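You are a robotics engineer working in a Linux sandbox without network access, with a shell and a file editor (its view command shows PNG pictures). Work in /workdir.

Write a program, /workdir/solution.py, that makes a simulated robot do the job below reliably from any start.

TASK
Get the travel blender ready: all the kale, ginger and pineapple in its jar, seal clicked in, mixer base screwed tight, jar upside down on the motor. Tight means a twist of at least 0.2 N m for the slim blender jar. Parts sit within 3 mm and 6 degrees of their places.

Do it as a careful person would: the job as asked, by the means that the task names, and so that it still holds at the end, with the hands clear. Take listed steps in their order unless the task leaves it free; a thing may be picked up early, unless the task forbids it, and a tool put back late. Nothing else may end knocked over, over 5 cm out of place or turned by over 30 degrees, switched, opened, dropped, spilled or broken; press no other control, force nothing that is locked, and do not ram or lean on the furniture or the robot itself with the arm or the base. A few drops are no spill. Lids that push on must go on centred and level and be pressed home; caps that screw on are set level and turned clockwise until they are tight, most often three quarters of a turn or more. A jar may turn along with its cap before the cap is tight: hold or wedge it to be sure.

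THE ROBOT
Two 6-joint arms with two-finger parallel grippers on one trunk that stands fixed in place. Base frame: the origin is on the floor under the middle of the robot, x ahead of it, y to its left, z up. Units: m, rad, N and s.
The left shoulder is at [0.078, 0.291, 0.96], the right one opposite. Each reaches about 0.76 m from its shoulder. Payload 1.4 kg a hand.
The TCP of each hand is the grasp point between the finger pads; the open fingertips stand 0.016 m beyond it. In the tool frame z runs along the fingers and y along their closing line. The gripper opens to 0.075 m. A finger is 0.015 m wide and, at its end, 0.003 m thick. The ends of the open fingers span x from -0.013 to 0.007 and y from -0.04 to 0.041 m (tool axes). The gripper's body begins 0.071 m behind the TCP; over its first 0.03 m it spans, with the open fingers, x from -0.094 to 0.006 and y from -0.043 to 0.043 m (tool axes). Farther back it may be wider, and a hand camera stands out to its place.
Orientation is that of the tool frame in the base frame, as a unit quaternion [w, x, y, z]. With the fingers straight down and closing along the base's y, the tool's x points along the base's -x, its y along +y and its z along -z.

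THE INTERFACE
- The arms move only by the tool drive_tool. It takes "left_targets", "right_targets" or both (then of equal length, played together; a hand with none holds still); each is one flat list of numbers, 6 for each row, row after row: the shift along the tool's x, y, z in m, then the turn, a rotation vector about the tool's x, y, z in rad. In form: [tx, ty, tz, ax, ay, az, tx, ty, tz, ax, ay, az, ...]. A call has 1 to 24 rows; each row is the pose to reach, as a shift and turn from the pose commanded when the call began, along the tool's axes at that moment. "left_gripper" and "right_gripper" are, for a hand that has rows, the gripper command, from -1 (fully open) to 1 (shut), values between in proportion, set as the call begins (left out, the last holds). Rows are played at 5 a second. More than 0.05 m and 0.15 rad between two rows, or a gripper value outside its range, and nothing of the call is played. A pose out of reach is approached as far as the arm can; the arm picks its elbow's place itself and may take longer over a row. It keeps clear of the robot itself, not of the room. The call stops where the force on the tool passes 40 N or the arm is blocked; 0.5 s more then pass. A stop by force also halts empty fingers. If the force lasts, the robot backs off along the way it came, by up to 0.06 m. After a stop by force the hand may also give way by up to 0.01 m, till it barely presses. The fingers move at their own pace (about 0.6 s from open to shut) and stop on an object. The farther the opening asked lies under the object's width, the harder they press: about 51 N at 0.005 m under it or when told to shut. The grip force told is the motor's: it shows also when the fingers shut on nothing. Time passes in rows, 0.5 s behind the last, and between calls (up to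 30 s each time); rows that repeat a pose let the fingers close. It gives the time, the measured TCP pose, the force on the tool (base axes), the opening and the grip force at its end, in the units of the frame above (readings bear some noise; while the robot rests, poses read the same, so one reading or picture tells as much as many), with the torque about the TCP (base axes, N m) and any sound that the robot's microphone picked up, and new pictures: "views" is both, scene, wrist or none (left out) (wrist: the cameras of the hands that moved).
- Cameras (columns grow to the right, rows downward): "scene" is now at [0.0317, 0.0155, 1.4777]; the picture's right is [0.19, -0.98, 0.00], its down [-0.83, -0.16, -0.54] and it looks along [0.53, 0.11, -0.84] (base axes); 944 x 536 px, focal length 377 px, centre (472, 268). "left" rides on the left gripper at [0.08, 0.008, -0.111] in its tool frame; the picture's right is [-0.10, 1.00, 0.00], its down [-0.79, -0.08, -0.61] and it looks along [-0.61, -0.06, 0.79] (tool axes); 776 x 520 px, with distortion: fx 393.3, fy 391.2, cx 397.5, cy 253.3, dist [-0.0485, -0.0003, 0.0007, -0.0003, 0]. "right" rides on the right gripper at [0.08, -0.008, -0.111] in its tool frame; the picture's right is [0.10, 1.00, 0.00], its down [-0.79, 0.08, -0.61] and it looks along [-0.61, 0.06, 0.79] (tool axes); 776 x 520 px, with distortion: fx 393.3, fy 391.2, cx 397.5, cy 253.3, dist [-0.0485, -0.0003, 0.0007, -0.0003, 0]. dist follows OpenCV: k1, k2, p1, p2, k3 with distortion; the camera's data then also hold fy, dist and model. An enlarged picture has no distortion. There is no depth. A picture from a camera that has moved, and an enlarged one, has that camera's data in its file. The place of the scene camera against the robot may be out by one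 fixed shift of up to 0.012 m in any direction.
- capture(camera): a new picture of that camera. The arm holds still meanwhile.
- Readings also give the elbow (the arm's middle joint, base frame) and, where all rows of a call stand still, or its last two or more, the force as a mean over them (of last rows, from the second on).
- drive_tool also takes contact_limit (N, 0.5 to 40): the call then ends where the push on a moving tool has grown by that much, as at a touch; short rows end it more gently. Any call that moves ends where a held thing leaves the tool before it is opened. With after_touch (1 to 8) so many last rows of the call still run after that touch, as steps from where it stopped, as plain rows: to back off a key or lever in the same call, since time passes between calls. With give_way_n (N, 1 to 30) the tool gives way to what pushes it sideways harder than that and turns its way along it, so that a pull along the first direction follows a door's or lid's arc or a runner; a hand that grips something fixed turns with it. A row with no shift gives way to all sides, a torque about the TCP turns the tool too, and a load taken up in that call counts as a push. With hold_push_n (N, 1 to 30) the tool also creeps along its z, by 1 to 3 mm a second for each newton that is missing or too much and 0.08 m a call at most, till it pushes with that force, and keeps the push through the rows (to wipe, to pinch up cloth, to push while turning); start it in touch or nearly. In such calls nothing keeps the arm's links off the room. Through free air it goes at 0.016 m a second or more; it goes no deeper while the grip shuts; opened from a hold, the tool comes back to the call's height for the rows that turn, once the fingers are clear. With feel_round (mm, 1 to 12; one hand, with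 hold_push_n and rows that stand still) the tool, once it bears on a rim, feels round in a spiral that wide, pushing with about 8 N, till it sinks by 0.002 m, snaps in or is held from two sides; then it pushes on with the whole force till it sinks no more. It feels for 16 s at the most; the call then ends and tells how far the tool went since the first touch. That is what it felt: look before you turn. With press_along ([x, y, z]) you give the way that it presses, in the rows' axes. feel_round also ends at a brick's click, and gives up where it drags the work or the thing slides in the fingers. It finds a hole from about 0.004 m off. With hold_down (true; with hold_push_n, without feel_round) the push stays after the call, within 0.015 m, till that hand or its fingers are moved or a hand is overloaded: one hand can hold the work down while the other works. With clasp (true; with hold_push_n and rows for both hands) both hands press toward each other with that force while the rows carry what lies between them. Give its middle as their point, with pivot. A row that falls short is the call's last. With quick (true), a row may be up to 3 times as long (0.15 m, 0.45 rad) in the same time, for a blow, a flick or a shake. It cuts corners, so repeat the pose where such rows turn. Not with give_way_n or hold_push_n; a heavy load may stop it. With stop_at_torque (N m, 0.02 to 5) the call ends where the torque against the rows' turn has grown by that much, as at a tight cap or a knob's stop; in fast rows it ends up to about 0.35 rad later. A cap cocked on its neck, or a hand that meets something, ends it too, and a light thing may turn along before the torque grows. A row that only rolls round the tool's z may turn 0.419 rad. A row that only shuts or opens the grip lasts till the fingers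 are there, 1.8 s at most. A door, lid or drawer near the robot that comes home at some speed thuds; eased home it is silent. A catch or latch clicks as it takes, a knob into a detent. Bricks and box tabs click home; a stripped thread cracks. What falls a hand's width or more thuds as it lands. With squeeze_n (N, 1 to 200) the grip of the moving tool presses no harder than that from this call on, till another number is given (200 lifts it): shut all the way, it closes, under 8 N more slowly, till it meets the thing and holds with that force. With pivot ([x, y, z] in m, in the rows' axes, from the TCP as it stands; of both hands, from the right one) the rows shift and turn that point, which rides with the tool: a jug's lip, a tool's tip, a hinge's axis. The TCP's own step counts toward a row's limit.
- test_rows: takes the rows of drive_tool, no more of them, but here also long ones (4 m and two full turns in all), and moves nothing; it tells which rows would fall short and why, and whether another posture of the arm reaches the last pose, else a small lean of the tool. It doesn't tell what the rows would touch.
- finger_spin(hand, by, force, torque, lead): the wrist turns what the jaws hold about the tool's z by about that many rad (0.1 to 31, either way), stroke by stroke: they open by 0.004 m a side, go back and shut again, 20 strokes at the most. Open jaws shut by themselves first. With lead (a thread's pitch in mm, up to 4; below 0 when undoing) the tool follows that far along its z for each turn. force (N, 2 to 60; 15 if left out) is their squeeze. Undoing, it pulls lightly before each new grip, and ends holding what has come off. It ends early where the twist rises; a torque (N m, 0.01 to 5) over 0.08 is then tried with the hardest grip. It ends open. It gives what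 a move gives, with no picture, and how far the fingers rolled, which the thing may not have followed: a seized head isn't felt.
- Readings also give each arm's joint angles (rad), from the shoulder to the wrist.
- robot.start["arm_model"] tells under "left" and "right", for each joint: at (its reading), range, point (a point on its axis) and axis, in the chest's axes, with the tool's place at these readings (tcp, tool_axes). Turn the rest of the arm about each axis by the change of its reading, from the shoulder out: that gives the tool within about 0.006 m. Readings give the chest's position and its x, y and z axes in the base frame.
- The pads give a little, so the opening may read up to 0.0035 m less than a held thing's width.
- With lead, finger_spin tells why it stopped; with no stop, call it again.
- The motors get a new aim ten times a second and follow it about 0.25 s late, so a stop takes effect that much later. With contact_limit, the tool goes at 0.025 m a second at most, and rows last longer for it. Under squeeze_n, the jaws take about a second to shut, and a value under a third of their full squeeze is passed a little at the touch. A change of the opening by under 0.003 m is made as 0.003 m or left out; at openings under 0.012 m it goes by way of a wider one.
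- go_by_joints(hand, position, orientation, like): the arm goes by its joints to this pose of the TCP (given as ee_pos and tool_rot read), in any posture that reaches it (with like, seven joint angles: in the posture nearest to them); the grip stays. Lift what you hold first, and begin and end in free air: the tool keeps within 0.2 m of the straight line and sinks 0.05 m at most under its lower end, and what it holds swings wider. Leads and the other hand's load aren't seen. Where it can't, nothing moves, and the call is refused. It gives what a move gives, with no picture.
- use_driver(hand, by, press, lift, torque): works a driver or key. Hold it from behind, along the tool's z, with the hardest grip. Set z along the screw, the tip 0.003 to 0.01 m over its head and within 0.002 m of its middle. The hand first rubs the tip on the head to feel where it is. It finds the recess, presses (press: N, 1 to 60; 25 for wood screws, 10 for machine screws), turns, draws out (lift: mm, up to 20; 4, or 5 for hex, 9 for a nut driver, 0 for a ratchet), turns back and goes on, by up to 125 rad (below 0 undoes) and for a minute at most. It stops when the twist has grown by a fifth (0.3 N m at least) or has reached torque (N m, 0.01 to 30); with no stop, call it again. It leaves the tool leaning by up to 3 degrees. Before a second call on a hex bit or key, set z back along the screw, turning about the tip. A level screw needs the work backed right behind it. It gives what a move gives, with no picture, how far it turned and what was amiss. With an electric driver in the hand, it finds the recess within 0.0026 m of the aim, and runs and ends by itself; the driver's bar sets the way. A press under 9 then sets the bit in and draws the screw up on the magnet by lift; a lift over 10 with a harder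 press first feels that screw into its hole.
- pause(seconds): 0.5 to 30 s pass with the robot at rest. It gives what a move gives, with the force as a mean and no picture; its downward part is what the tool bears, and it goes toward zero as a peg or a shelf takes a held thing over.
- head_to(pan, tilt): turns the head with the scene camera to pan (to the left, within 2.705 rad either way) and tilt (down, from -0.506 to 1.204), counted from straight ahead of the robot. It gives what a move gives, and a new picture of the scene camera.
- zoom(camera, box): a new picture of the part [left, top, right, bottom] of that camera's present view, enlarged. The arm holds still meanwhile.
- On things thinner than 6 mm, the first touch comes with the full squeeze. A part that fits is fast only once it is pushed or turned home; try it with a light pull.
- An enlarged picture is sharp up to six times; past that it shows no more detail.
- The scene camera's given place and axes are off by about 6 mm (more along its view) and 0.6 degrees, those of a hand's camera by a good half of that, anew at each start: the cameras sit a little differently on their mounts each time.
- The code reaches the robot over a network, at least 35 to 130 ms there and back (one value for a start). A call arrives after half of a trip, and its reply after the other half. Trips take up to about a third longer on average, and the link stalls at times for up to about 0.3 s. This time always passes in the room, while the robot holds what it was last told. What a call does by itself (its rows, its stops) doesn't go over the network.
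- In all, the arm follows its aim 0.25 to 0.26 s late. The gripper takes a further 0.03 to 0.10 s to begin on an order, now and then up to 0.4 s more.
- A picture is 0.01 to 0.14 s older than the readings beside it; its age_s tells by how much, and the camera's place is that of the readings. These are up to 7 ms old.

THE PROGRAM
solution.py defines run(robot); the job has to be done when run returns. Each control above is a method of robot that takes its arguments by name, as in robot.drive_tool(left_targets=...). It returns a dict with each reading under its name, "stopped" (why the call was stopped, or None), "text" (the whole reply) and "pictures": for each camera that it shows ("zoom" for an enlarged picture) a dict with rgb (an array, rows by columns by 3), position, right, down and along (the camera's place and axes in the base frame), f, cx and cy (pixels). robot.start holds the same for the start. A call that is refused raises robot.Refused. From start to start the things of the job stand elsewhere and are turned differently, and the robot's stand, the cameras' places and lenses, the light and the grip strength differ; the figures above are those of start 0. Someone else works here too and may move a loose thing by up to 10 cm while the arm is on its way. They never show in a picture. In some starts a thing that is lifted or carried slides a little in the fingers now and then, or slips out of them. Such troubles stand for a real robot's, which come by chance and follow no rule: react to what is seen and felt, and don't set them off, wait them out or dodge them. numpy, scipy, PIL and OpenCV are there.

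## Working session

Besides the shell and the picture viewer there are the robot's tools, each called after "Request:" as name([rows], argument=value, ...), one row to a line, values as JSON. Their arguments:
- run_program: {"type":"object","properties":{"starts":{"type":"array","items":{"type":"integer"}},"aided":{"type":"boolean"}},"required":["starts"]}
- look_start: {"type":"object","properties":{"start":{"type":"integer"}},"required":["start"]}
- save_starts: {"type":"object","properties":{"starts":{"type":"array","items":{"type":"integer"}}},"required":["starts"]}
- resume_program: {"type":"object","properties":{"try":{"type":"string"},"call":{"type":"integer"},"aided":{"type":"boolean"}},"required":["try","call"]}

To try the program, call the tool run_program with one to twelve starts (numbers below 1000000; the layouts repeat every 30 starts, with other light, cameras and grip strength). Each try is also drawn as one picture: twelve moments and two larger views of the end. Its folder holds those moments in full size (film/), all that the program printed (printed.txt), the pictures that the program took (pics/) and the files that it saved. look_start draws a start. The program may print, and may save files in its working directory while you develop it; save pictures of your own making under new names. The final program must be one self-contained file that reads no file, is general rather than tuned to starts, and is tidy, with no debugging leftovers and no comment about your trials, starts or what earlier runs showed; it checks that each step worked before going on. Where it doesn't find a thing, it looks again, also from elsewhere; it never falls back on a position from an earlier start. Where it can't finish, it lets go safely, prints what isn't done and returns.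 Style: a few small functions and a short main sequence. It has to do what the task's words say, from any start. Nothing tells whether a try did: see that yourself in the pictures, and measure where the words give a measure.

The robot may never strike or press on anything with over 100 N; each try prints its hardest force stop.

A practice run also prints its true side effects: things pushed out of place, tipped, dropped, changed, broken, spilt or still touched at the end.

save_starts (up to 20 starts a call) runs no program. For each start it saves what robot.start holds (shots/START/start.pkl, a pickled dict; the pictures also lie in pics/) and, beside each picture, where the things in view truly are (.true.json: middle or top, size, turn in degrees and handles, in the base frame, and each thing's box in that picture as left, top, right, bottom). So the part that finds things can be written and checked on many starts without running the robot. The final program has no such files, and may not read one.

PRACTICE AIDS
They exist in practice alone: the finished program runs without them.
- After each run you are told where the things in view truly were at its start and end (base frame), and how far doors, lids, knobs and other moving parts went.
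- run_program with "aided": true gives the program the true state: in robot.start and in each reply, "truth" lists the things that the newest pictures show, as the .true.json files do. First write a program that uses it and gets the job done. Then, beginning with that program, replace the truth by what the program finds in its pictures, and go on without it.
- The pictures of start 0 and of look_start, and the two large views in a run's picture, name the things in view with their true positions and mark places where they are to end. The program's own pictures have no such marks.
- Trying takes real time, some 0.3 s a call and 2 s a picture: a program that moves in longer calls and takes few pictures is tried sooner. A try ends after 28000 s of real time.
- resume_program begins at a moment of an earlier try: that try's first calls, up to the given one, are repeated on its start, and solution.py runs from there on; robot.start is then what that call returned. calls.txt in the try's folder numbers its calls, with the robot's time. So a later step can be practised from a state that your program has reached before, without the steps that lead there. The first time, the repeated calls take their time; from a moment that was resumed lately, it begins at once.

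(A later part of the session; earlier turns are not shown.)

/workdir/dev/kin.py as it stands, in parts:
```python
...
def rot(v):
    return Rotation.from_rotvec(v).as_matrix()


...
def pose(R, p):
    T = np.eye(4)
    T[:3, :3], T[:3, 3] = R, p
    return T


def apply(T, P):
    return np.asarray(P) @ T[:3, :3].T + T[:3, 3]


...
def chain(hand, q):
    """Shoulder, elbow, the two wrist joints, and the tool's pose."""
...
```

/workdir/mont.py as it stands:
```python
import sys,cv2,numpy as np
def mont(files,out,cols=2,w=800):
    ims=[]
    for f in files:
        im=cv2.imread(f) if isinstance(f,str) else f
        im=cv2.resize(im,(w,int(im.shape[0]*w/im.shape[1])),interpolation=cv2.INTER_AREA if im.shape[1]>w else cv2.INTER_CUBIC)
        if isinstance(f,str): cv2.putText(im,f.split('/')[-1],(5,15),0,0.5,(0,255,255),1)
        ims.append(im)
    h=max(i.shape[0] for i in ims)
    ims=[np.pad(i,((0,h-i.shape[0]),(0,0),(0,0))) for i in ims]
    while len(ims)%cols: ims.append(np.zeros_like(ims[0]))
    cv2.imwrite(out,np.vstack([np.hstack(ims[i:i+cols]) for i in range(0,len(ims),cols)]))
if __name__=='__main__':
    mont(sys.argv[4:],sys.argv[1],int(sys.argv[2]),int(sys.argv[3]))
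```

Request:
run_program(starts=[0], aided=true)

```text
start 0: the program ran to its end; ended at 260 s after 152 calls; force stops 0; side effects: none; picture: runs/007_start0/film.png
truly, at the start (base frame, m): small mixer base middle [0.503, -0.086, 0.758], turned 124.0 degrees; pineapple cube middle [0.374, 0.366, 0.752], turned 120.0 degrees; pineapple cube middle [0.477, 0.26, 0.752], turned 31.0 degrees; pineapple cube middle [0.412, -0.046, 0.752], turned 93.0 degrees; ginger nub middle [0.382, 0.032, 0.751], turned -90.0 degrees; kale wad middle [0.469, 0.066, 0.752], turned 38.0 degrees; kale wad middle [0.346, -0.004, 0.752], turned 98.0 degrees; kale wad middle [0.294, 0.064, 0.752], turned 127.0 degrees; seal ring middle [0.714, -0.105, 0.757], turned -28.0 degrees; slim blender jar middle [0.678, 0.04, 0.817], turned 115.0 degrees; small chopping board middle [0.339, 0.219, 0.746], turned -45.0 degrees; travel blender motor middle [0.548, 0.138, 0.791], turned -45.0 degrees; ginger shot pack middle [0.244, 0.477, 0.758], turned 43.0 degrees
truly, at the end (base frame, m): small mixer base middle [0.503, -0.086, 0.758], turned 124.0 degrees; pineapple cube middle [0.374, 0.366, 0.752], turned 120.0 degrees; pineapple cube middle [0.477, 0.26, 0.752], turned 31.0 degrees; pineapple cube middle [0.412, -0.046, 0.752], turned 93.0 degrees; ginger nub middle [0.382, 0.032, 0.751], turned -90.0 degrees; kale wad middle [0.469, 0.066, 0.752], turned 38.0 degrees; kale wad middle [0.346, -0.004, 0.752], turned 98.0 degrees; kale wad middle [0.294, 0.064, 0.752], turned 127.0 degrees; seal ring middle [0.714, -0.105, 0.757], turned -28.0 degrees; slim blender jar middle [0.678, 0.04, 0.817], turned 115.0 degrees; ginger shot pack middle [0.244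, 0.477, 0.758], turned 43.0 degrees; green mailer right lid wing middle [0.151, 0.541, 0.741], turned to 0.0 degrees (shut 90.0, open 0.0); small chopping board middle [0.339, 0.219, 0.746], turned -45.0 degrees; green mailer lid middle [0.083, 0.606, 0.741], turned to -0.0 degrees (shut 90.0, open 0.0); green mailer tuck flap middle [0.134, 0.657, 0.741], turned to 0.0 degrees (shut 90.0, open 0.0); green mailer back wall middle [0.03, 0.553, 0.741], turned to -0.0 degrees (shut 90.0, open 0.0)
truly, parts that move: green mailer lid turns from 90 (shut) to 0 (open) degrees: -0 at the start, -0 to -0 on the way, -0 at the end; green mailer tuck flap turns from 90 (shut) to 0 (open) degrees: 0 at the start, 0 to 0 on the way, 0 at the end; green mailer back wall turns from 90 (shut) to 0 (open) degrees: -0 at the start, -0 to -0 on the way, -0 at the end; green mailer right lid wing turns from 90 (shut) to 0 (open) degrees: 0 at the start, 0 to 0 on the way, 0 at the end
 [ 0.672  0.531  1.218  1.292  1.857 -1.67 ] [ 0.1 -0.1  1.3] [-0.4 -0.  -0.2] [ 0.8  0.3 -0.8] [-0.1 -0.   0.1] [-0.5  0.4 -0.1] [-0.1 -0.   0.2] [1.3, 0.9, 1.4]
right 10 192.6 None [ 0.307  0.201  1.716  1.281  1.234 -0.098] [ 0.2  0.1 -0. ] [ 0.4 -0.   0.2] [ 0.3 -0.4 -0.1] [-0.1  0.  -0.1] [-0.4 -0.1  0.1] [-0.1  0.1  0. ] [-0.8, 0.0, -0.8]
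right 11 195.3 None [0.77  0.349 1.414 1.386 1.524 0.293] [ 4.1 -1.3  1. ] [ 0.5  0.1 -0.1] [-0.7  1.1  0.1] [-0.3 -0.2  0.2] [-1.4  0.5 -0.1] [-0.3 -0.1 -0.1] [1.8, 0.2, 0.2]
right 12 201.2 None [ 1.197  0.75   1.056  1.311  2.332 -1.573] [-0.7 -1.4 -0.7] [ 0.7  0.3 -0.2] [ 0.2  0.5 -0.3] [ 0.  -0.2  0. ] [-0.3  0.3  0.2] [-0.1 -0.1  0.1] [-0.3, 0.6, 1.2]
right 13 205.6 None [ 0.424 -0.311  2.128  0.709  1.656 -1.698] [-0.4  2.  -0.3] [-0.4  0.   0. ] [ 0.4 -1.3  0.5] [ 0.1  0.  -0.3] [ 0.2 -0.3  0.7] [-0.   0.1  0.1] [-0.3, -0.3, -0.4]
right 14 209.3 None [ 1.038  0.223  1.728  0.895  2.278 -1.792] [-3.7  1.8  0.6] [ 0.6 -0.1  0.4] [ 0.4 -0.6  1. ] [-0.2 -0.2 -0.1] [ 1.6 -1.4  0.3] [-0.3 -0.2 -0.2] [-0.4, 0.4, 0.3]
right 15 218.9 None [0.307 0.48  1.37  1.134 0.695 1.648] [-0.3 -0.1 -1. ] [-0.4 -0.1  0. ] [-1.   1.3 -0.4] [ 0.1  0.2 -0.1] [ 0.8 -0.1  1.2] [ 0.   0.1 -0.3] [-2.8, 0.2, -1.4]
right 16 222.5 None [0.609 0.738 1.009 1.426 1.183 1.323] [-0.9  0.5 -0.2] [0.2 0.1 0.1] [0.1 0.3 1. ] [ 0.1 -0.1  0.2] [ 0.  -0.7 -1.1] [-0.1  0.1 -0.3] [2.4, 1.5, 0.3]
right 17 225.9 None [ 0.358 -0.098  2.121  0.771  0.749  1.651] [0.9 0.2 0.2] [-0.1 -0.2 -0.1] [ 0.  -0.2  0.3] [-0.1 -0.3 -0. ] [-0.8  0.1 -0.2] [0.1 0.2 0.1] [-2.1, -0.2, 0.0]
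right 18 234.5 None [ 1.197  0.162  1.737  1.295  2.354 -0.658] [-0.9 -0.5 -0.3] [-0.1 -0.2  0.1] [ 0.7  0.6 -0.5] [-0.2 -0.   0.5] [-0.2 -0.   0.8] [-0.2 -0.1  0. ] [-1.6, -1.4, 0.1]
right 19 237.8 None [ 0.962  0.532  1.262  1.293  2.145 -1.463] [0.3 0.7 1.8] [ 0.1 -0.  -0.4] [ 0.7 -0.2 -1.2] [0.  0.  0.1] [-0.3 -0.1 -0.2] [ 0.1 -0.   0.2] [-1.1, 0.9, 0.1]
right 20 242.3 None [ 0.595  0.133  1.637  1.311  1.536 -0.543] [-0.6 -0.7  2.4] [-0.1  0.1  0.3] [ 0.3 -0.6 -0.2] [-0.1  0.1 -0. ] [-0.3 -0.2 -0.7] [-0.1  0.2 -0. ] [-0.4, 0.1, -0.2]
right 21 247.0 None [ 0.934 -0.209  2.089  0.73   2.096 -1.492] [ 0.4  1.3 -1.9] [ 0.4 -0.  -0.4] [ 0.2 -0.5  1.5] [ 0.2 -0.3  0. ] [-0.5 -0.4 -0.2] [-0.4  0.2  0.1] [-0.7, -0.9, -0.5]
right 22 255.0 None [0.822 0.4   1.244 1.257 1.328 1.471] [-0.   0.2 -1. ] [-0.3 -0.4 -0. ] [ 0.1 -0.1 -0.1] [ 0.   0.  -0.1] [-0.8  0.2 -0. ] [0. 0. 0.] [2.0, 2.1, 0.3]
```

```bash
cd /workdir; cat runs/007_start0/printed.txt | cut -c1-200| head -64 | tail -44; ls runs/007_start0/pics | head -12; python3 mont.py pics/a.png 4 480 $(ls runs/007_start0/pics/*_left.png | sed -n 2,13p)
```

```text
head pan, tilt: [0.195, 1.0]
time: 4.6
left_ee_pos: [0.2771, 0.4216, 1.0495]
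left_tool_rot: [0.144, -0.247, 0.958, 0.037]
left_force: [1.2, 0.7, 0.8]
left_wrist_torque: [0.0, -0.03, -0.02]
left_opening: 0.075
left_finger_force: 0.1
left_joint angles: [-0.511, -0.159, 0.0, 1.682, 1.319, 1.569, -0.005]
left_elbow: [0.0409, 0.2891, 1.2211]
right_ee_pos: [0.2771, -0.4207, 1.0495]
right_tool_rot: [0.143, 0.249, 0.957, -0.04]
right_force: [-0.5, 0.7, -0.4]
right_wrist_torque: [-0.05, -0.01, -0.05]
right_opening: 0.075
right_finger_force: 0.1
right_joint angles: [-0.504, -0.161, 0.0, 1.684, 1.319, 1.578, 0.003]
right_elbow: [0.0409, -0.289, 1.2212]
right joints allow a turn about the tool's z of: [2.094, -2.094]
chest position: [-0.0001, -0.0002, 0.9598]
chest axes: [[1.0, 0.0, 0.0], [0.0, 1.0, 0.0], [0.0, 0.0, 1.0]]
head pan, tilt: [0.195, 1.0]
left 1 9.3 None [ 0.394 -0.192  2.     0.853  1.742 -1.635] [ 1.  -3.7  1.3] [-0.1  0.  -0.1] [-0.8  1.   0.1] [ 0.1  0.  -0.1] [ 0.8  0.3 -0.9] [0.2 0.1 0. ] [-0.7, 0.5, 0.4]
left 2 12.4 None [ 0.902 -0.033  1.792  1.246  2.182 -0.775] [ 1.1 -0.8 -0.5] [-0.6 -0.  -0.7] [ 0.1 -0.2 -0.2] [ 0.4 -0.2  0.5] [0.7 0.2 1.3] [-0.2 -0.   0.1] [0.1, -1.7, 0.9]
left 3 20.8 None [0.194 0.408 1.78  0.922 0.614 1.658] [ 2.   0.9 -0.1] [ 0.1 -0.2  0.3] [-0.  -0.2 -0.6] [0.2 0.1 0.3] [-0.2 -0.5  1.4] [-0.2 -0.  -0.2] [-1.6, -0.4, -0.6]
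left 4 29.9 None [ 0.564 -0.012  1.77   1.021  1.759 -1.611] [0.1 0.4 0.6] [ 0.2 -0.1  0.1] [-1.1  1.2  1.3] [ 0.2 -0.2 -0.2] [ 0.  -0.2 -1.6] [ 0.3  0.4 -0.3] [-0.1, 1.0, -1.2]
left 5 39.1 None [0.096 0.456 1.67  1.114 0.632 1.599] [-0.2 -1.   1.1] [ 0.3 -0.1 -0.5] [ 0.4 -0.5 -0.2] [-0.1  0.1 -0.1] [-0.  -0.4 -0.7] [-0.   0.2  0.3] [2.4, 1.1, 0.6]
left 6 48.5 None [ 0.494  0.326  1.487  1.072  1.628 -1.546] [-1.5 -0.4  1.2] [ 0.2 -0.1 -0.2] [-0.5  0.1  0.1] [ 0.1 -0.  -0. ] [-0.5  0.1  0.1] [ 0.1 -0.  -0. ] [-0.1, 0.4, 0.2]
left 7 51.3 None [ 0.33   0.122  1.62   1.1    1.595 -1.576] [1.9 2.4 0.9] [-0.  -0.2  0. ] [-0.7  0.1 -0.5] [ 0.1  0.1 -0.1] [ 0.4 -1.1 -0.1] [ 0.1  0.1 -0.2] [-2.1, 2.1, -1.9]
left 8 59.9 None [ 0.075 -0.07   2.175  0.759  0.553  1.635] [-2.  -0.9 -0.1] [-0.2 -0.6 -0.2] [ 0.5  0.  -0.1] [-0.2  0.5  0.4] [-0.5 -0.4 -0.2] [-0.1 -0.  -0.1] [-1.3, 0.0, 0.5]
left 9 69.7 None [ 0.948  0.675  1.107  1.356  2.33  -1.475] [ 2.4  0.7 -1.6] [ 0.3  0.1 -0.2] [-0.  -0.4 -0.7] [ 0.4  0.2 -0.2] [-0.2 -0.2  0. ] [ 0.  -0.   0.2] [-0.9, 1.3, -1.0]
left 10 73.0 None [ 0.927  0.162  1.899  0.766  2.189 -1.634] [ 0.9 -1.6  1.2] [-0.2 -0.6  0.2] [-0.5  0.3 -1.3] [-0.   0.2  0.1] [-0.8  0.6 -0.2] [ 0.1  0.1 -0.3] [0.0, -1.0, 0.2]
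left 11 76.4 None [ 0.384 -0.225  1.827  1.154  1.637 -1.597] [ 1.5 -2.  -0.2] [-0.  -0.2 -0.1] [0.3 1.7 0.5] [-0.1  0.1  0.3] [-0.1  0.9  0.8] [ 0.  0. -0.] [0.6, -0.7, 1.1]
left 12 84.5 None [0.349 0.665 1.141 1.33  0.88  1.311] [-0.1 -0.1  0.4] [0. 0. 0.] [-0.3 -0.9  0.9] [-0.  -0.1 -0.1] [ 0.1 -0.2  0.2] [-0. -0.  0.] [-2.4, -0.5, 0.7]
left 13 91.5 None [ 0.815 -0.312  2.145  1.011  2.105 -0.949] [ 0.8  1.3 -0.5] [-0.6  0.3  0. ] [-0.9 -1.1  0.2] [-0.1 -0.  -0.2] [-0.5  0.9 -0.3] [0.1 0.  0.1] [-0.3, -1.7, 0.8]
left 14 99.4 None [0.593 0.682 1.028 1.431 1.126 1.724] [ 0.  -0.8  0.1] [-0.3  0.  -0.2] [ 0.7  1.  -1. ] [-0.1  0.2  0.2] [0.2 0.3 1.3] [ 0.3 -0.3 -0. ] [-1.4, 0.9, -1.1]
left 15 107.8 None [ 1.009  0.368  1.506  1.155  2.197 -1.216] [0.7 0.3 0.3] [ 0.  -0.3  0.1] [ 0.6 -0.4  1. ] [ 0.2 -0.4 -0.4] [-0.9  0.5 -0.3] [0.  0.  0.1] [-0.1, 1.1, -0.7]
left 16 110.6 None [ 1.07   0.255  1.817  0.801  2.344 -1.433] [-0.5  0.2 -1.1] [0.  0.4 0. ] [ 0.3  0.7 -0.4] [0.1 0.2 0.1] [ 0.5 -1.9  2.7] [-0.2 -0.2 -0.1] [0.1, -1.5, 0.4]
left 17 113.9 None [ 0.688  0.522  1.279  1.168  1.99  -1.6  ] [ 0.4 -0.  -0.6] [-0.1 -0.3  0.1] [ 0.1  0.2 -0.6] [ 0.3  0.  -0.2] [ 0.4 -0.   1. ] [ 0.1 -0.1 -0.1] [-1.2, 1.7, -0.8]
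left 18 122.5 None [0.405 0.208 1.635 0.981 0.932 1.709] [-1.  -0.7  0.8] [-0.2  0.1  0. ] [ 0.2 -0.3  0.4] [-0.2  0.1  0.4] [ 0.3 -1.   1. ] [ 0.2  0.3 -0.1] [-1.7, 0.9, 0.0]
left 19 125.7 None [0.236 0.421 1.749 1.026 0.66  0.913] [0.6 0.6 0.9] [ 0.1 -0.4  0.2] [ 0.6  0.6 -0.7] [ 0.2 -0.1  0.2] [ 0.   0.  -0.4] [-0.  -0.1 -0.3] [-1.1, 0.2, 0.2]
left 20 129.2 None [0.019 0.67  1.45  1.382 0.522 0.951] [ 1.5 -1.4 -1.3] [0.1 0.2 0. ] [0.2 0.  0.6] [-0.2 -0.1  0. ] [0.2 0.  0. ] [-0.2  0.2  0.1] [-0.5, -0.2, -0.4]
left 21 138.4 None [ 0.857  0.068  1.723  0.911  2.073 -1.6  ] [1.3 0.8 0.7] [-0.4 -0.1 -0.2] [-0.6 -0.4  1. ] [-0.1  0.1 -0.3] [-0.2  0.2 -0.1] [ 0.3 -0.2  0.1] [0.0, 0.6, 0.4]
left 22 147.0 None [0.831 0.696 0.913 1.477 1.323 1.637] [ 0.6  0.3 -0.2] [-0.1  0.2  0.1] [ 0.6  0.3 -0.2] [-0.1  0.2  0.1] [-0.6 -0.7 -0.1] [-0.   0.1 -0.1] [0.9, -0.1, 1.5]
000_left.json
000_left.png
000_right.json
000_right.png
000_scene.json
000_scene.png
003_scene.json
003_scene.png
007_left.json
007_left.png
010_left.json
010_left.png
```

View /workdir/pics/a.png

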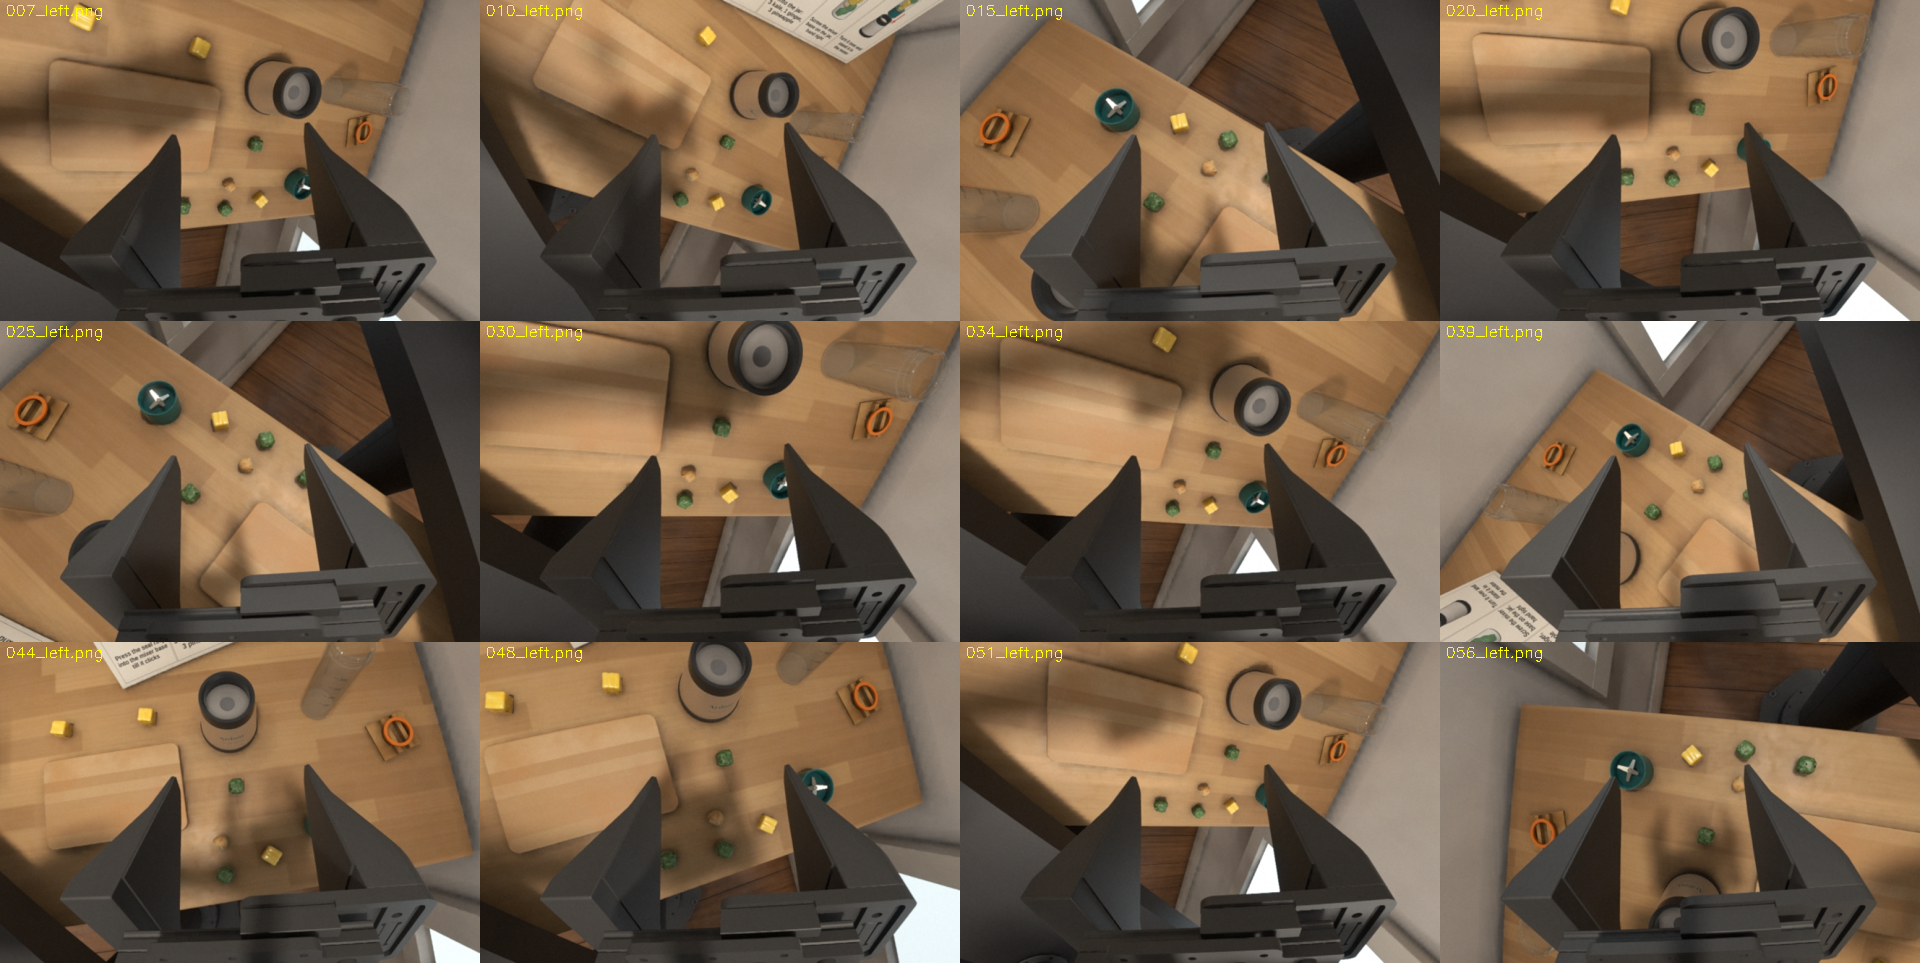

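View /workdir/runs/007_start0/film.png

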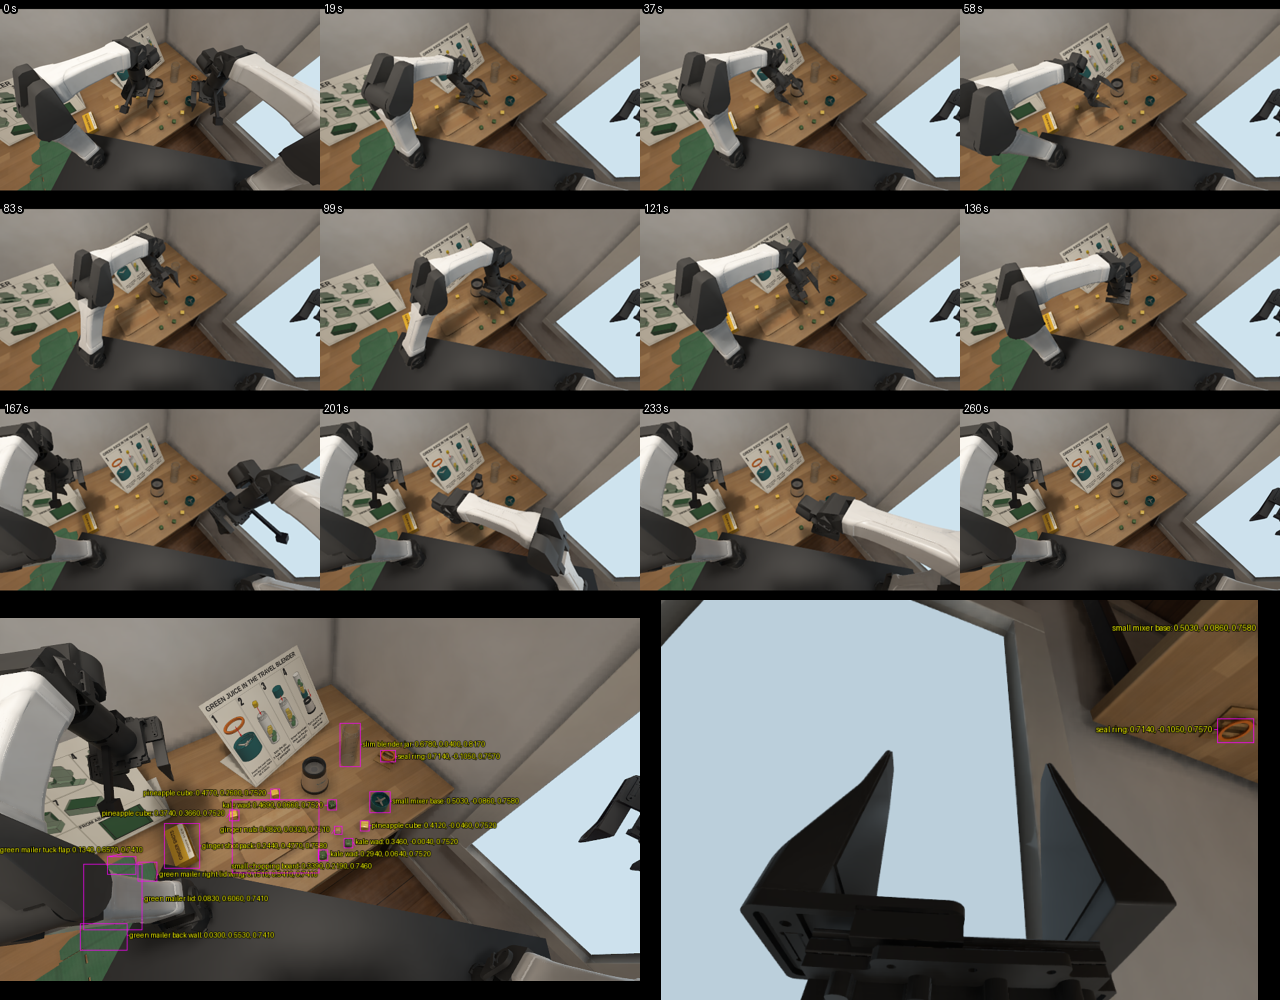

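```bash
cd /workdir/dev; cat > truepose.py <<'E'
from kin import *
import pickle,cv2,sys
from scipy.optimize import least_squares
np.set_printoptions(precision=1,suppress=True,linewidth=200)
def campose(c): return pose(np.array([c['right'],c['down'],c['along']]).T,c['position'])
def ortho(T):
    u,_,v=np.linalg.svd(T[:3,:3]); T=T.copy(); T[:3,:3]=u@v; return T
def proj(c,T,P):
    X=apply(np.linalg.inv(T),P); x=X[...,:2]/X[...,2:]
    if 'dist' in c:
        k1,k2,p1,p2,_=c['dist']; r2=(x**2).sum(-1,keepdims=True); a,b=x[...,:1],x[...,1:]
        x=x*(1+k1*r2+k2*r2**2)+np.concatenate([2*p1*a*b+p2*(r2+2*a*a),p1*(r2+2*b*b)+2*p2*a*b],-1)
    return x*[c['f'],c.get('fy',c['f'])]+[c['cx']-.5,c['cy']-.5]
def blobs(rgb):
    hsv=cv2.cvtColor(cv2.GaussianBlur(rgb,(0,0),0.8),cv2.COLOR_RGB2HSV); h,s,v=[hsv[...,i].astype(int) for i in range(3)]
    M={'kale':(h>28)&(h<70)&(s>60)&(v>15),'pine':(h>19)&(h<32)&(s>130)&(v>60),'smal':(h>75)&(h<100)&(s>90)&(v>12),'seal':(h<14)&(h>5)&(s>185)&(v>60)}
    out=[]
    for k,m in M.items():
        m=cv2.morphologyEx(m.astype(np.uint8),cv2.MORPH_CLOSE,np.ones((3,3)))
        for c in cv2.findContours(m,cv2.RETR_EXTERNAL,cv2.CHAIN_APPROX_NONE)[0]:
            c=cv2.convexHull(c); mo=cv2.moments(c)
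            if mo['m00']>150: out.append((k,mo['m10']/mo['m00'],mo['m01']/mo['m00'],mo['m00']))
    return out
if __name__=='__main__':
    data=pickle.load(open(sys.argv[1]+'/data.pkl','rb'))
    things={}
    for h,r in data:
        for t in r['truth']: things[(t['name'],tuple(t['centre']))]=t
    things=[t for t in things.values() if t['name'].split()[0] in('kale','pineapple','seal') or 'mixer' in t['name']]
    res=[]
    for h,r in data:
        c=r['pictures'][h]; T=ortho(campose(c)); B=blobs(c['rgb']); tcp=np.array(r[h+'_ee_pos'])
        P=np.array([t['centre'] for t in things]); 
        def TT(x): return pose(rot(x[:3]),tcp-rot(x[:3])@tcp+x[3:])@T
        x=np.zeros(6)
        for gate in (50,25,8,4):
            uv=proj(c,TT(x),P); pairs=[]
            for i,t in enumerate(things):
                cand=[(np.hypot(b[1]-uv[i,0],b[2]-uv[i,1]),b) for b in B if b[0]==t['name'][:4]]
                if cand and min(cand)[0]<gate: pairs.append((i,min(cand)[1][1:3]))
            I=[p[0] for p in pairs]; U=np.array([p[1] for p in pairs])
            if len(I)<3: break
            s=least_squares(lambda x:np.r_[(proj(c,TT(x),P[I])-U).ravel(),x[3:]/0.03],x,loss='soft_l1'); x=s.x
        q=np.delete(r[h+'_joint angles'],2); R=chain(h,q)[1][:3,:3]
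        print(h,len(I),'world rot',np.degrees(x[:3]),'tool rot',np.degrees(R.T@x[:3]),'tcp',x[3:]*1000,'res %.1f'%np.median(abs(s.fun)),np.degrees(q))
        res.append((h,q,T,TT(x),len(I)))
    pickle.dump(res,open(sys.argv[1]+'/poses.pkl','wb'))
E
python3 truepose.py ../runs/007_start0
```

```text
left 8 world rot [-0.1 -2.4  0.9] tool rot [-2.   1.3 -0.8] tcp [-2.3  0.7 -5.6] res 0.4 [ 22.6 -11.  114.6  48.9  99.8 -93.7]
left 5 world rot [ 0.7 -2.3  0.9] tool rot [-2.   1.4 -1. ] tcp [  2.2 -10.2  -2.7] res 0.3 [ 51.7  -1.9 102.7  71.4 125.  -44.4]
left 5 world rot [ 8.4 -5.3  0.7] tool rot [ 3.2 -9.   2.7] tcp [-23.5 -28.4 -15.8] res 0.9 [ 11.1  23.4 102.   52.8  35.2  95. ]
left 6 world rot [ 2.1 -3.2  0.9] tool rot [-1.5  3.6  0.1] tcp [-6.1 -9.5  1.9] res 0.3 [ 32.3  -0.7 101.4  58.5 100.8 -92.3]
left 6 world rot [11.2 -4.5  0.1] tool rot [  3.4 -11.4   2. ] tcp [-25.3 -38.7   3.9] res 1.0 [ 5.5 26.1 95.7 63.8 36.2 91.6]
left 4 world rot [ 1.7 -3.2  0.7] tool rot [-2.1  3.  -0. ] tcp [-4.6 -7.2 -2.8] res 0.3 [ 28.3  18.7  85.2  61.4  93.3 -88.6]
left 6 world rot [ 3.2 -3.5  1.4] tool rot [-2.2  4.4 -0.2] tcp [ -8.8 -10.4   4. ] res 0.4 [ 18.9   7.   92.8  63.   91.4 -90.3]
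left 5 world rot [ 4.1 -3.4  0.7] tool rot [ 1.5 -4.3  2.8] tcp [-16.  -16.8 -17. ] res 0.6 [  4.3  -4.  124.6  43.5  31.7  93.7]
left 6 world rot [-0.8 -3.1  0.2] tool rot [-1.8  1.9 -1.9] tcp [-1.5 -0.1 -4.4] res 0.3 [ 54.3  38.7  63.4  77.7 133.5 -84.5]
left 7 world rot [-0.7 -2.8  0.5] tool rot [-1.8  2.  -1.2] tcp [-2.9 -1.4 -3.9] res 0.2 [ 53.1   9.3 108.8  43.9 125.4 -93.6]
left 6 world rot [ 0.3 -2.5  1.1] tool rot [-2.1  1.6 -0.7] tcp [-3.3 -0.3 -6. ] res 0.3 [ 22.  -12.9 104.7  66.1  93.8 -91.5]
left 6 world rot [ 5.9 -4.3  0.4] tool rot [-0.1 -7.2  1.1] tcp [-16.5 -18.1 -15.9] res 0.5 [20.  38.1 65.4 76.2 50.4 75.1]
left 6 world rot [ 0.5 -4.   1.2] tool rot [-3.6  1.7 -1.4] tcp [-7.5 -7.5 -6.2] res 0.3 [ 46.7 -17.9 122.9  57.9 120.6 -54.4]
left 5 world rot [ 5.8 -6.5 -0.1] tool rot [ 3.2 -8.1  1. ] tcp [-18.2 -12.4 -30.9] res 0.3 [34.  39.1 58.9 82.  64.5 98.8]
left 4 world rot [ 0.6 -3.7  0.4] tool rot [-2.3  2.8 -0.9] tcp [-4.  -6.9 -3.7] res 0.2 [ 57.8  21.1  86.3  66.2 125.9 -69.7]
left 5 world rot [-1.  -3.3  0.6] tool rot [-2.1  2.2 -1.7] tcp [-3.7 -0.  -5.3] res 0.1 [ 61.3  14.6 104.1  45.9 134.3 -82.1]
left 6 world rot [ 0.4 -3.3  0.6] tool rot [-2.   2.5 -1.1] tcp [-3.3 -3.4 -5.6] res 0.3 [ 39.4  29.9  73.3  66.9 114.  -91.7]
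left 6 world rot [ 4.9 -5.   0.7] tool rot [ 2.2 -6.1  2.7] tcp [-19.  -17.4 -21.8] res 0.6 [23.2 11.9 93.7 56.2 53.4 97.9]
left 4 world rot [-0.5 -4.2  0.9] tool rot [ 2.3 -2.4  2.7] tcp [-14.5   5.5 -19.5] res 0.2 [ 13.5  24.1 100.2  58.8  37.8  52.3]
left 6 world rot [ 5.3 -3.6 -0.4] tool rot [-0.5 -6.   2.3] tcp [-19.1 -17.5 -10.5] res 0.6 [ 1.1 38.4 83.1 79.2 29.9 54.5]
left 7 world rot [ 3.8 -5.4  1.5] tool rot [-1.1  6.6  0.9] tcp [-18.6 -26.6  -6.6] res 0.6 [ 49.1   3.9  98.7  52.2 118.8 -91.7]
left 3 world rot [ 0.9 -2.7  0.4] tool rot [ 1.4 -2.5  0.1] tcp [ -0.    2.3 -14.8] res 0.1 [47.6 39.9 52.3 84.6 75.8 93.8]
right 7 world rot [ 4.1 -2.4  0.7] tool rot [ 2.  -3.6  2.4] tcp [-18.2  16.3   0.2] res 0.2 [ 61.1 -15.2 113.4  74.8 128.5 -29.2]
right 4 world rot [ 5.9 -4.3 -0.1] tool rot [ 3.1 -5.2  4.1] tcp [-18.2   7.7 -13.6] res 0.3 [ 52.9  21.5  81.3  79.9 123.5 -31.5]
right 7 world rot [ 4.5 -1.8  0.4] tool rot [ 1.3 -3.3  3.3] tcp [-22.7  16.3  -7.4] res 0.4 [ 72.9   6.7 102.1  79.4 136.8 -15.7]
right 6 world rot [ 2.2 -4.8  0.4] tool rot [ 1.9 -4.8 -1.1] tcp [-3.8 11.5  2.7] res 0.2 [ 24.8  -6.  102.7  80.3  82.8 -22.3]
right 4 world rot [ 3.8 -4.4 -0.4] tool rot [5.3 0.5 2.4] tcp [-21.5  11.7   7.6] res 0.4 [ 44.4  11.2  98.5  44.8 112.6 -90.7]
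right 6 world rot [ 6.5 -3.3  0.1] tool rot [ 4.3 -2.4  5.4] tcp [-26.2   4.5 -13.1] res 0.6 [ 66.3  21.4  87.1  74.4 137.7 -56.3]
right 5 world rot [ 6.  -2.6  0.3] tool rot [ 5.3 -2.9  2.5] tcp [-7.2  4.1 -1. ] res 0.2 [ 40.5  -3.1 116.3  43.3 106.2 -87.8]
right 6 world rot [ 3.8 -2.9  0.5] tool rot [ 1.2 -4.3  1.8] tcp [-14.1  18.4  -0.4] res 0.3 [ 56.6  -9.8 111.7  68.1 117.8 -12.8]
right 4 world rot [ 6.1 -3.9 -0. ] tool rot [ 6.7 -1.7  2.2] tcp [-13.    2.9  -3. ] res 0.3 [ 38.5  30.4  69.8  74.  106.4 -95.7]
right 5 world rot [ 1.7 -5.1 -0. ] tool rot [ 0.4 -5.  -1.8] tcp [-2.7  5.9  0.2] res 0.2 [17.6 11.5 98.3 73.4 70.7 -5.6]
right 7 world rot [ 3.3 -4.5  0.5] tool rot [-0.9 -5.5 -0.8] tcp [-7.8 14.3 -5.5] res 0.5 [44.1 20.  81.  79.4 87.3 16.8]
right 6 world rot [4.5 0.1 0.1] tool rot [ 3.1 -1.7  2.9] tcp [-11.7  11.1  -6.1] res 0.5 [ 68.6  43.   60.5  75.1 133.6 -90.1]
right 8 world rot [ 1.4 -4.1  0.5] tool rot [ 4.3  0.6 -0.2] tcp [-11.1   9.4  23.2] res 0.6 [ 24.3 -17.8 121.9  40.6  94.9 -97.3]
right 7 world rot [ 3.8 -1.5  0.5] tool rot [ 3.4 -0.   2.4] tcp [-15.9  14.9   1.8] res 0.5 [  59.5   12.8   99.    51.3  130.5 -102.7]
right 6 world rot [ 2.  -5.7 -0.5] tool rot [-4.2  0.4 -4.3] tcp [-20.3   0.2  -1.8] res 0.7 [17.6 27.5 78.5 65.  39.8 94.4]
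right 6 world rot [ 0.4 -8.8  0.4] tool rot [-5.5 -6.2 -3. ] tcp [-26.1  16.2  -5.3] res 0.5 [34.9 42.3 57.8 81.7 67.8 75.8]
right 7 world rot [ 2.  -4.6  0.2] tool rot [-3.2  0.6 -3.7] tcp [-9.6  2.5  4. ] res 0.3 [ 20.5  -5.6 121.5  44.2  42.9  94.6]
right 7 world rot [ 5.1 -2.5 -0. ] tool rot [ 2.8 -2.8  4. ] tcp [-21.9  13.7 -10.7] res 0.5 [ 68.6   9.3  99.5  74.2 134.9 -37.7]
right 5 world rot [5.3 1.9 0.7] tool rot [ 2.5 -5.   1.4] tcp [ 3.2  8.4 -9.2] res 0.5 [ 55.1  30.5  72.3  74.1 122.9 -83.8]
right 8 world rot [ 3.2 -4.4  0.3] tool rot [ 2.6 -4.7 -0.4] tcp [-6.2 12.8  0.3] res 0.3 [ 34.1   7.6  93.8  75.1  88.  -31.1]
right 6 world rot [ 4.5 -2.   0.3] tool rot [ 3.9 -1.4  2.6] tcp [-12.5  10.9   3.9] res 0.4 [ 53.5 -12.  119.7  41.8 120.1 -85.5]
right 5 world rot [ 3.4 -3.9  0.3] tool rot [-4.8 -0.9 -1.7] tcp [-12.8  10.2   0.1] res 0.3 [47.1 22.9 71.3 72.  76.1 84.3]
```

```bash
cd /workdir/dev; cat > t_ortho.py <<'E'
from truepose import *
import json
data=pickle.load(open('../runs/007_start0/data.pkl','rb')); res=pickle.load(open('../runs/007_start0/poses.pkl','rb'))
X,Y=np.meshgrid(np.arange(0.85,0.15,-0.001),np.arange(0.45,-0.3,-0.001),indexing='ij'); G=np.stack([X,Y,0*X+0.74],-1)
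def orth(c,T):
    uv=proj(c,T,G).astype(np.float32)
    g=np.log(c['rgb'].astype(np.float32).mean(-1)+4)
    o=cv2.remap(g,uv[...,0],uv[...,1],cv2.INTER_LINEAR,borderValue=3)
    return np.clip(128+1500*(cv2.GaussianBlur(o,(0,0),1.2)-cv2.GaussianBlur(o,(0,0),5)),0,255).astype(np.uint8)
c=json.load(open('../runs/007_start0/pics/003_scene.json')); c['rgb']=cv2.imread('../runs/007_start0/pics/003_scene.png')[...,::-1]
T=ortho(campose(c)); T[:3,:3]=rot(np.radians([.5,0,-.8]))@T[:3,:3]; T[:3,3]+=[-.0008,.0023,-.011]
ims=[orth(c,T)]+[orth(data[i][1]['pictures'][data[i][0]],res[i][3]) for i in (0,9,25)]
cv2.imwrite('../pics/a.png',np.vstack([np.hstack(ims[:2]),np.hstack(ims[2:])]))
E
python3 t_ortho.py
```

```text
(no output)
```

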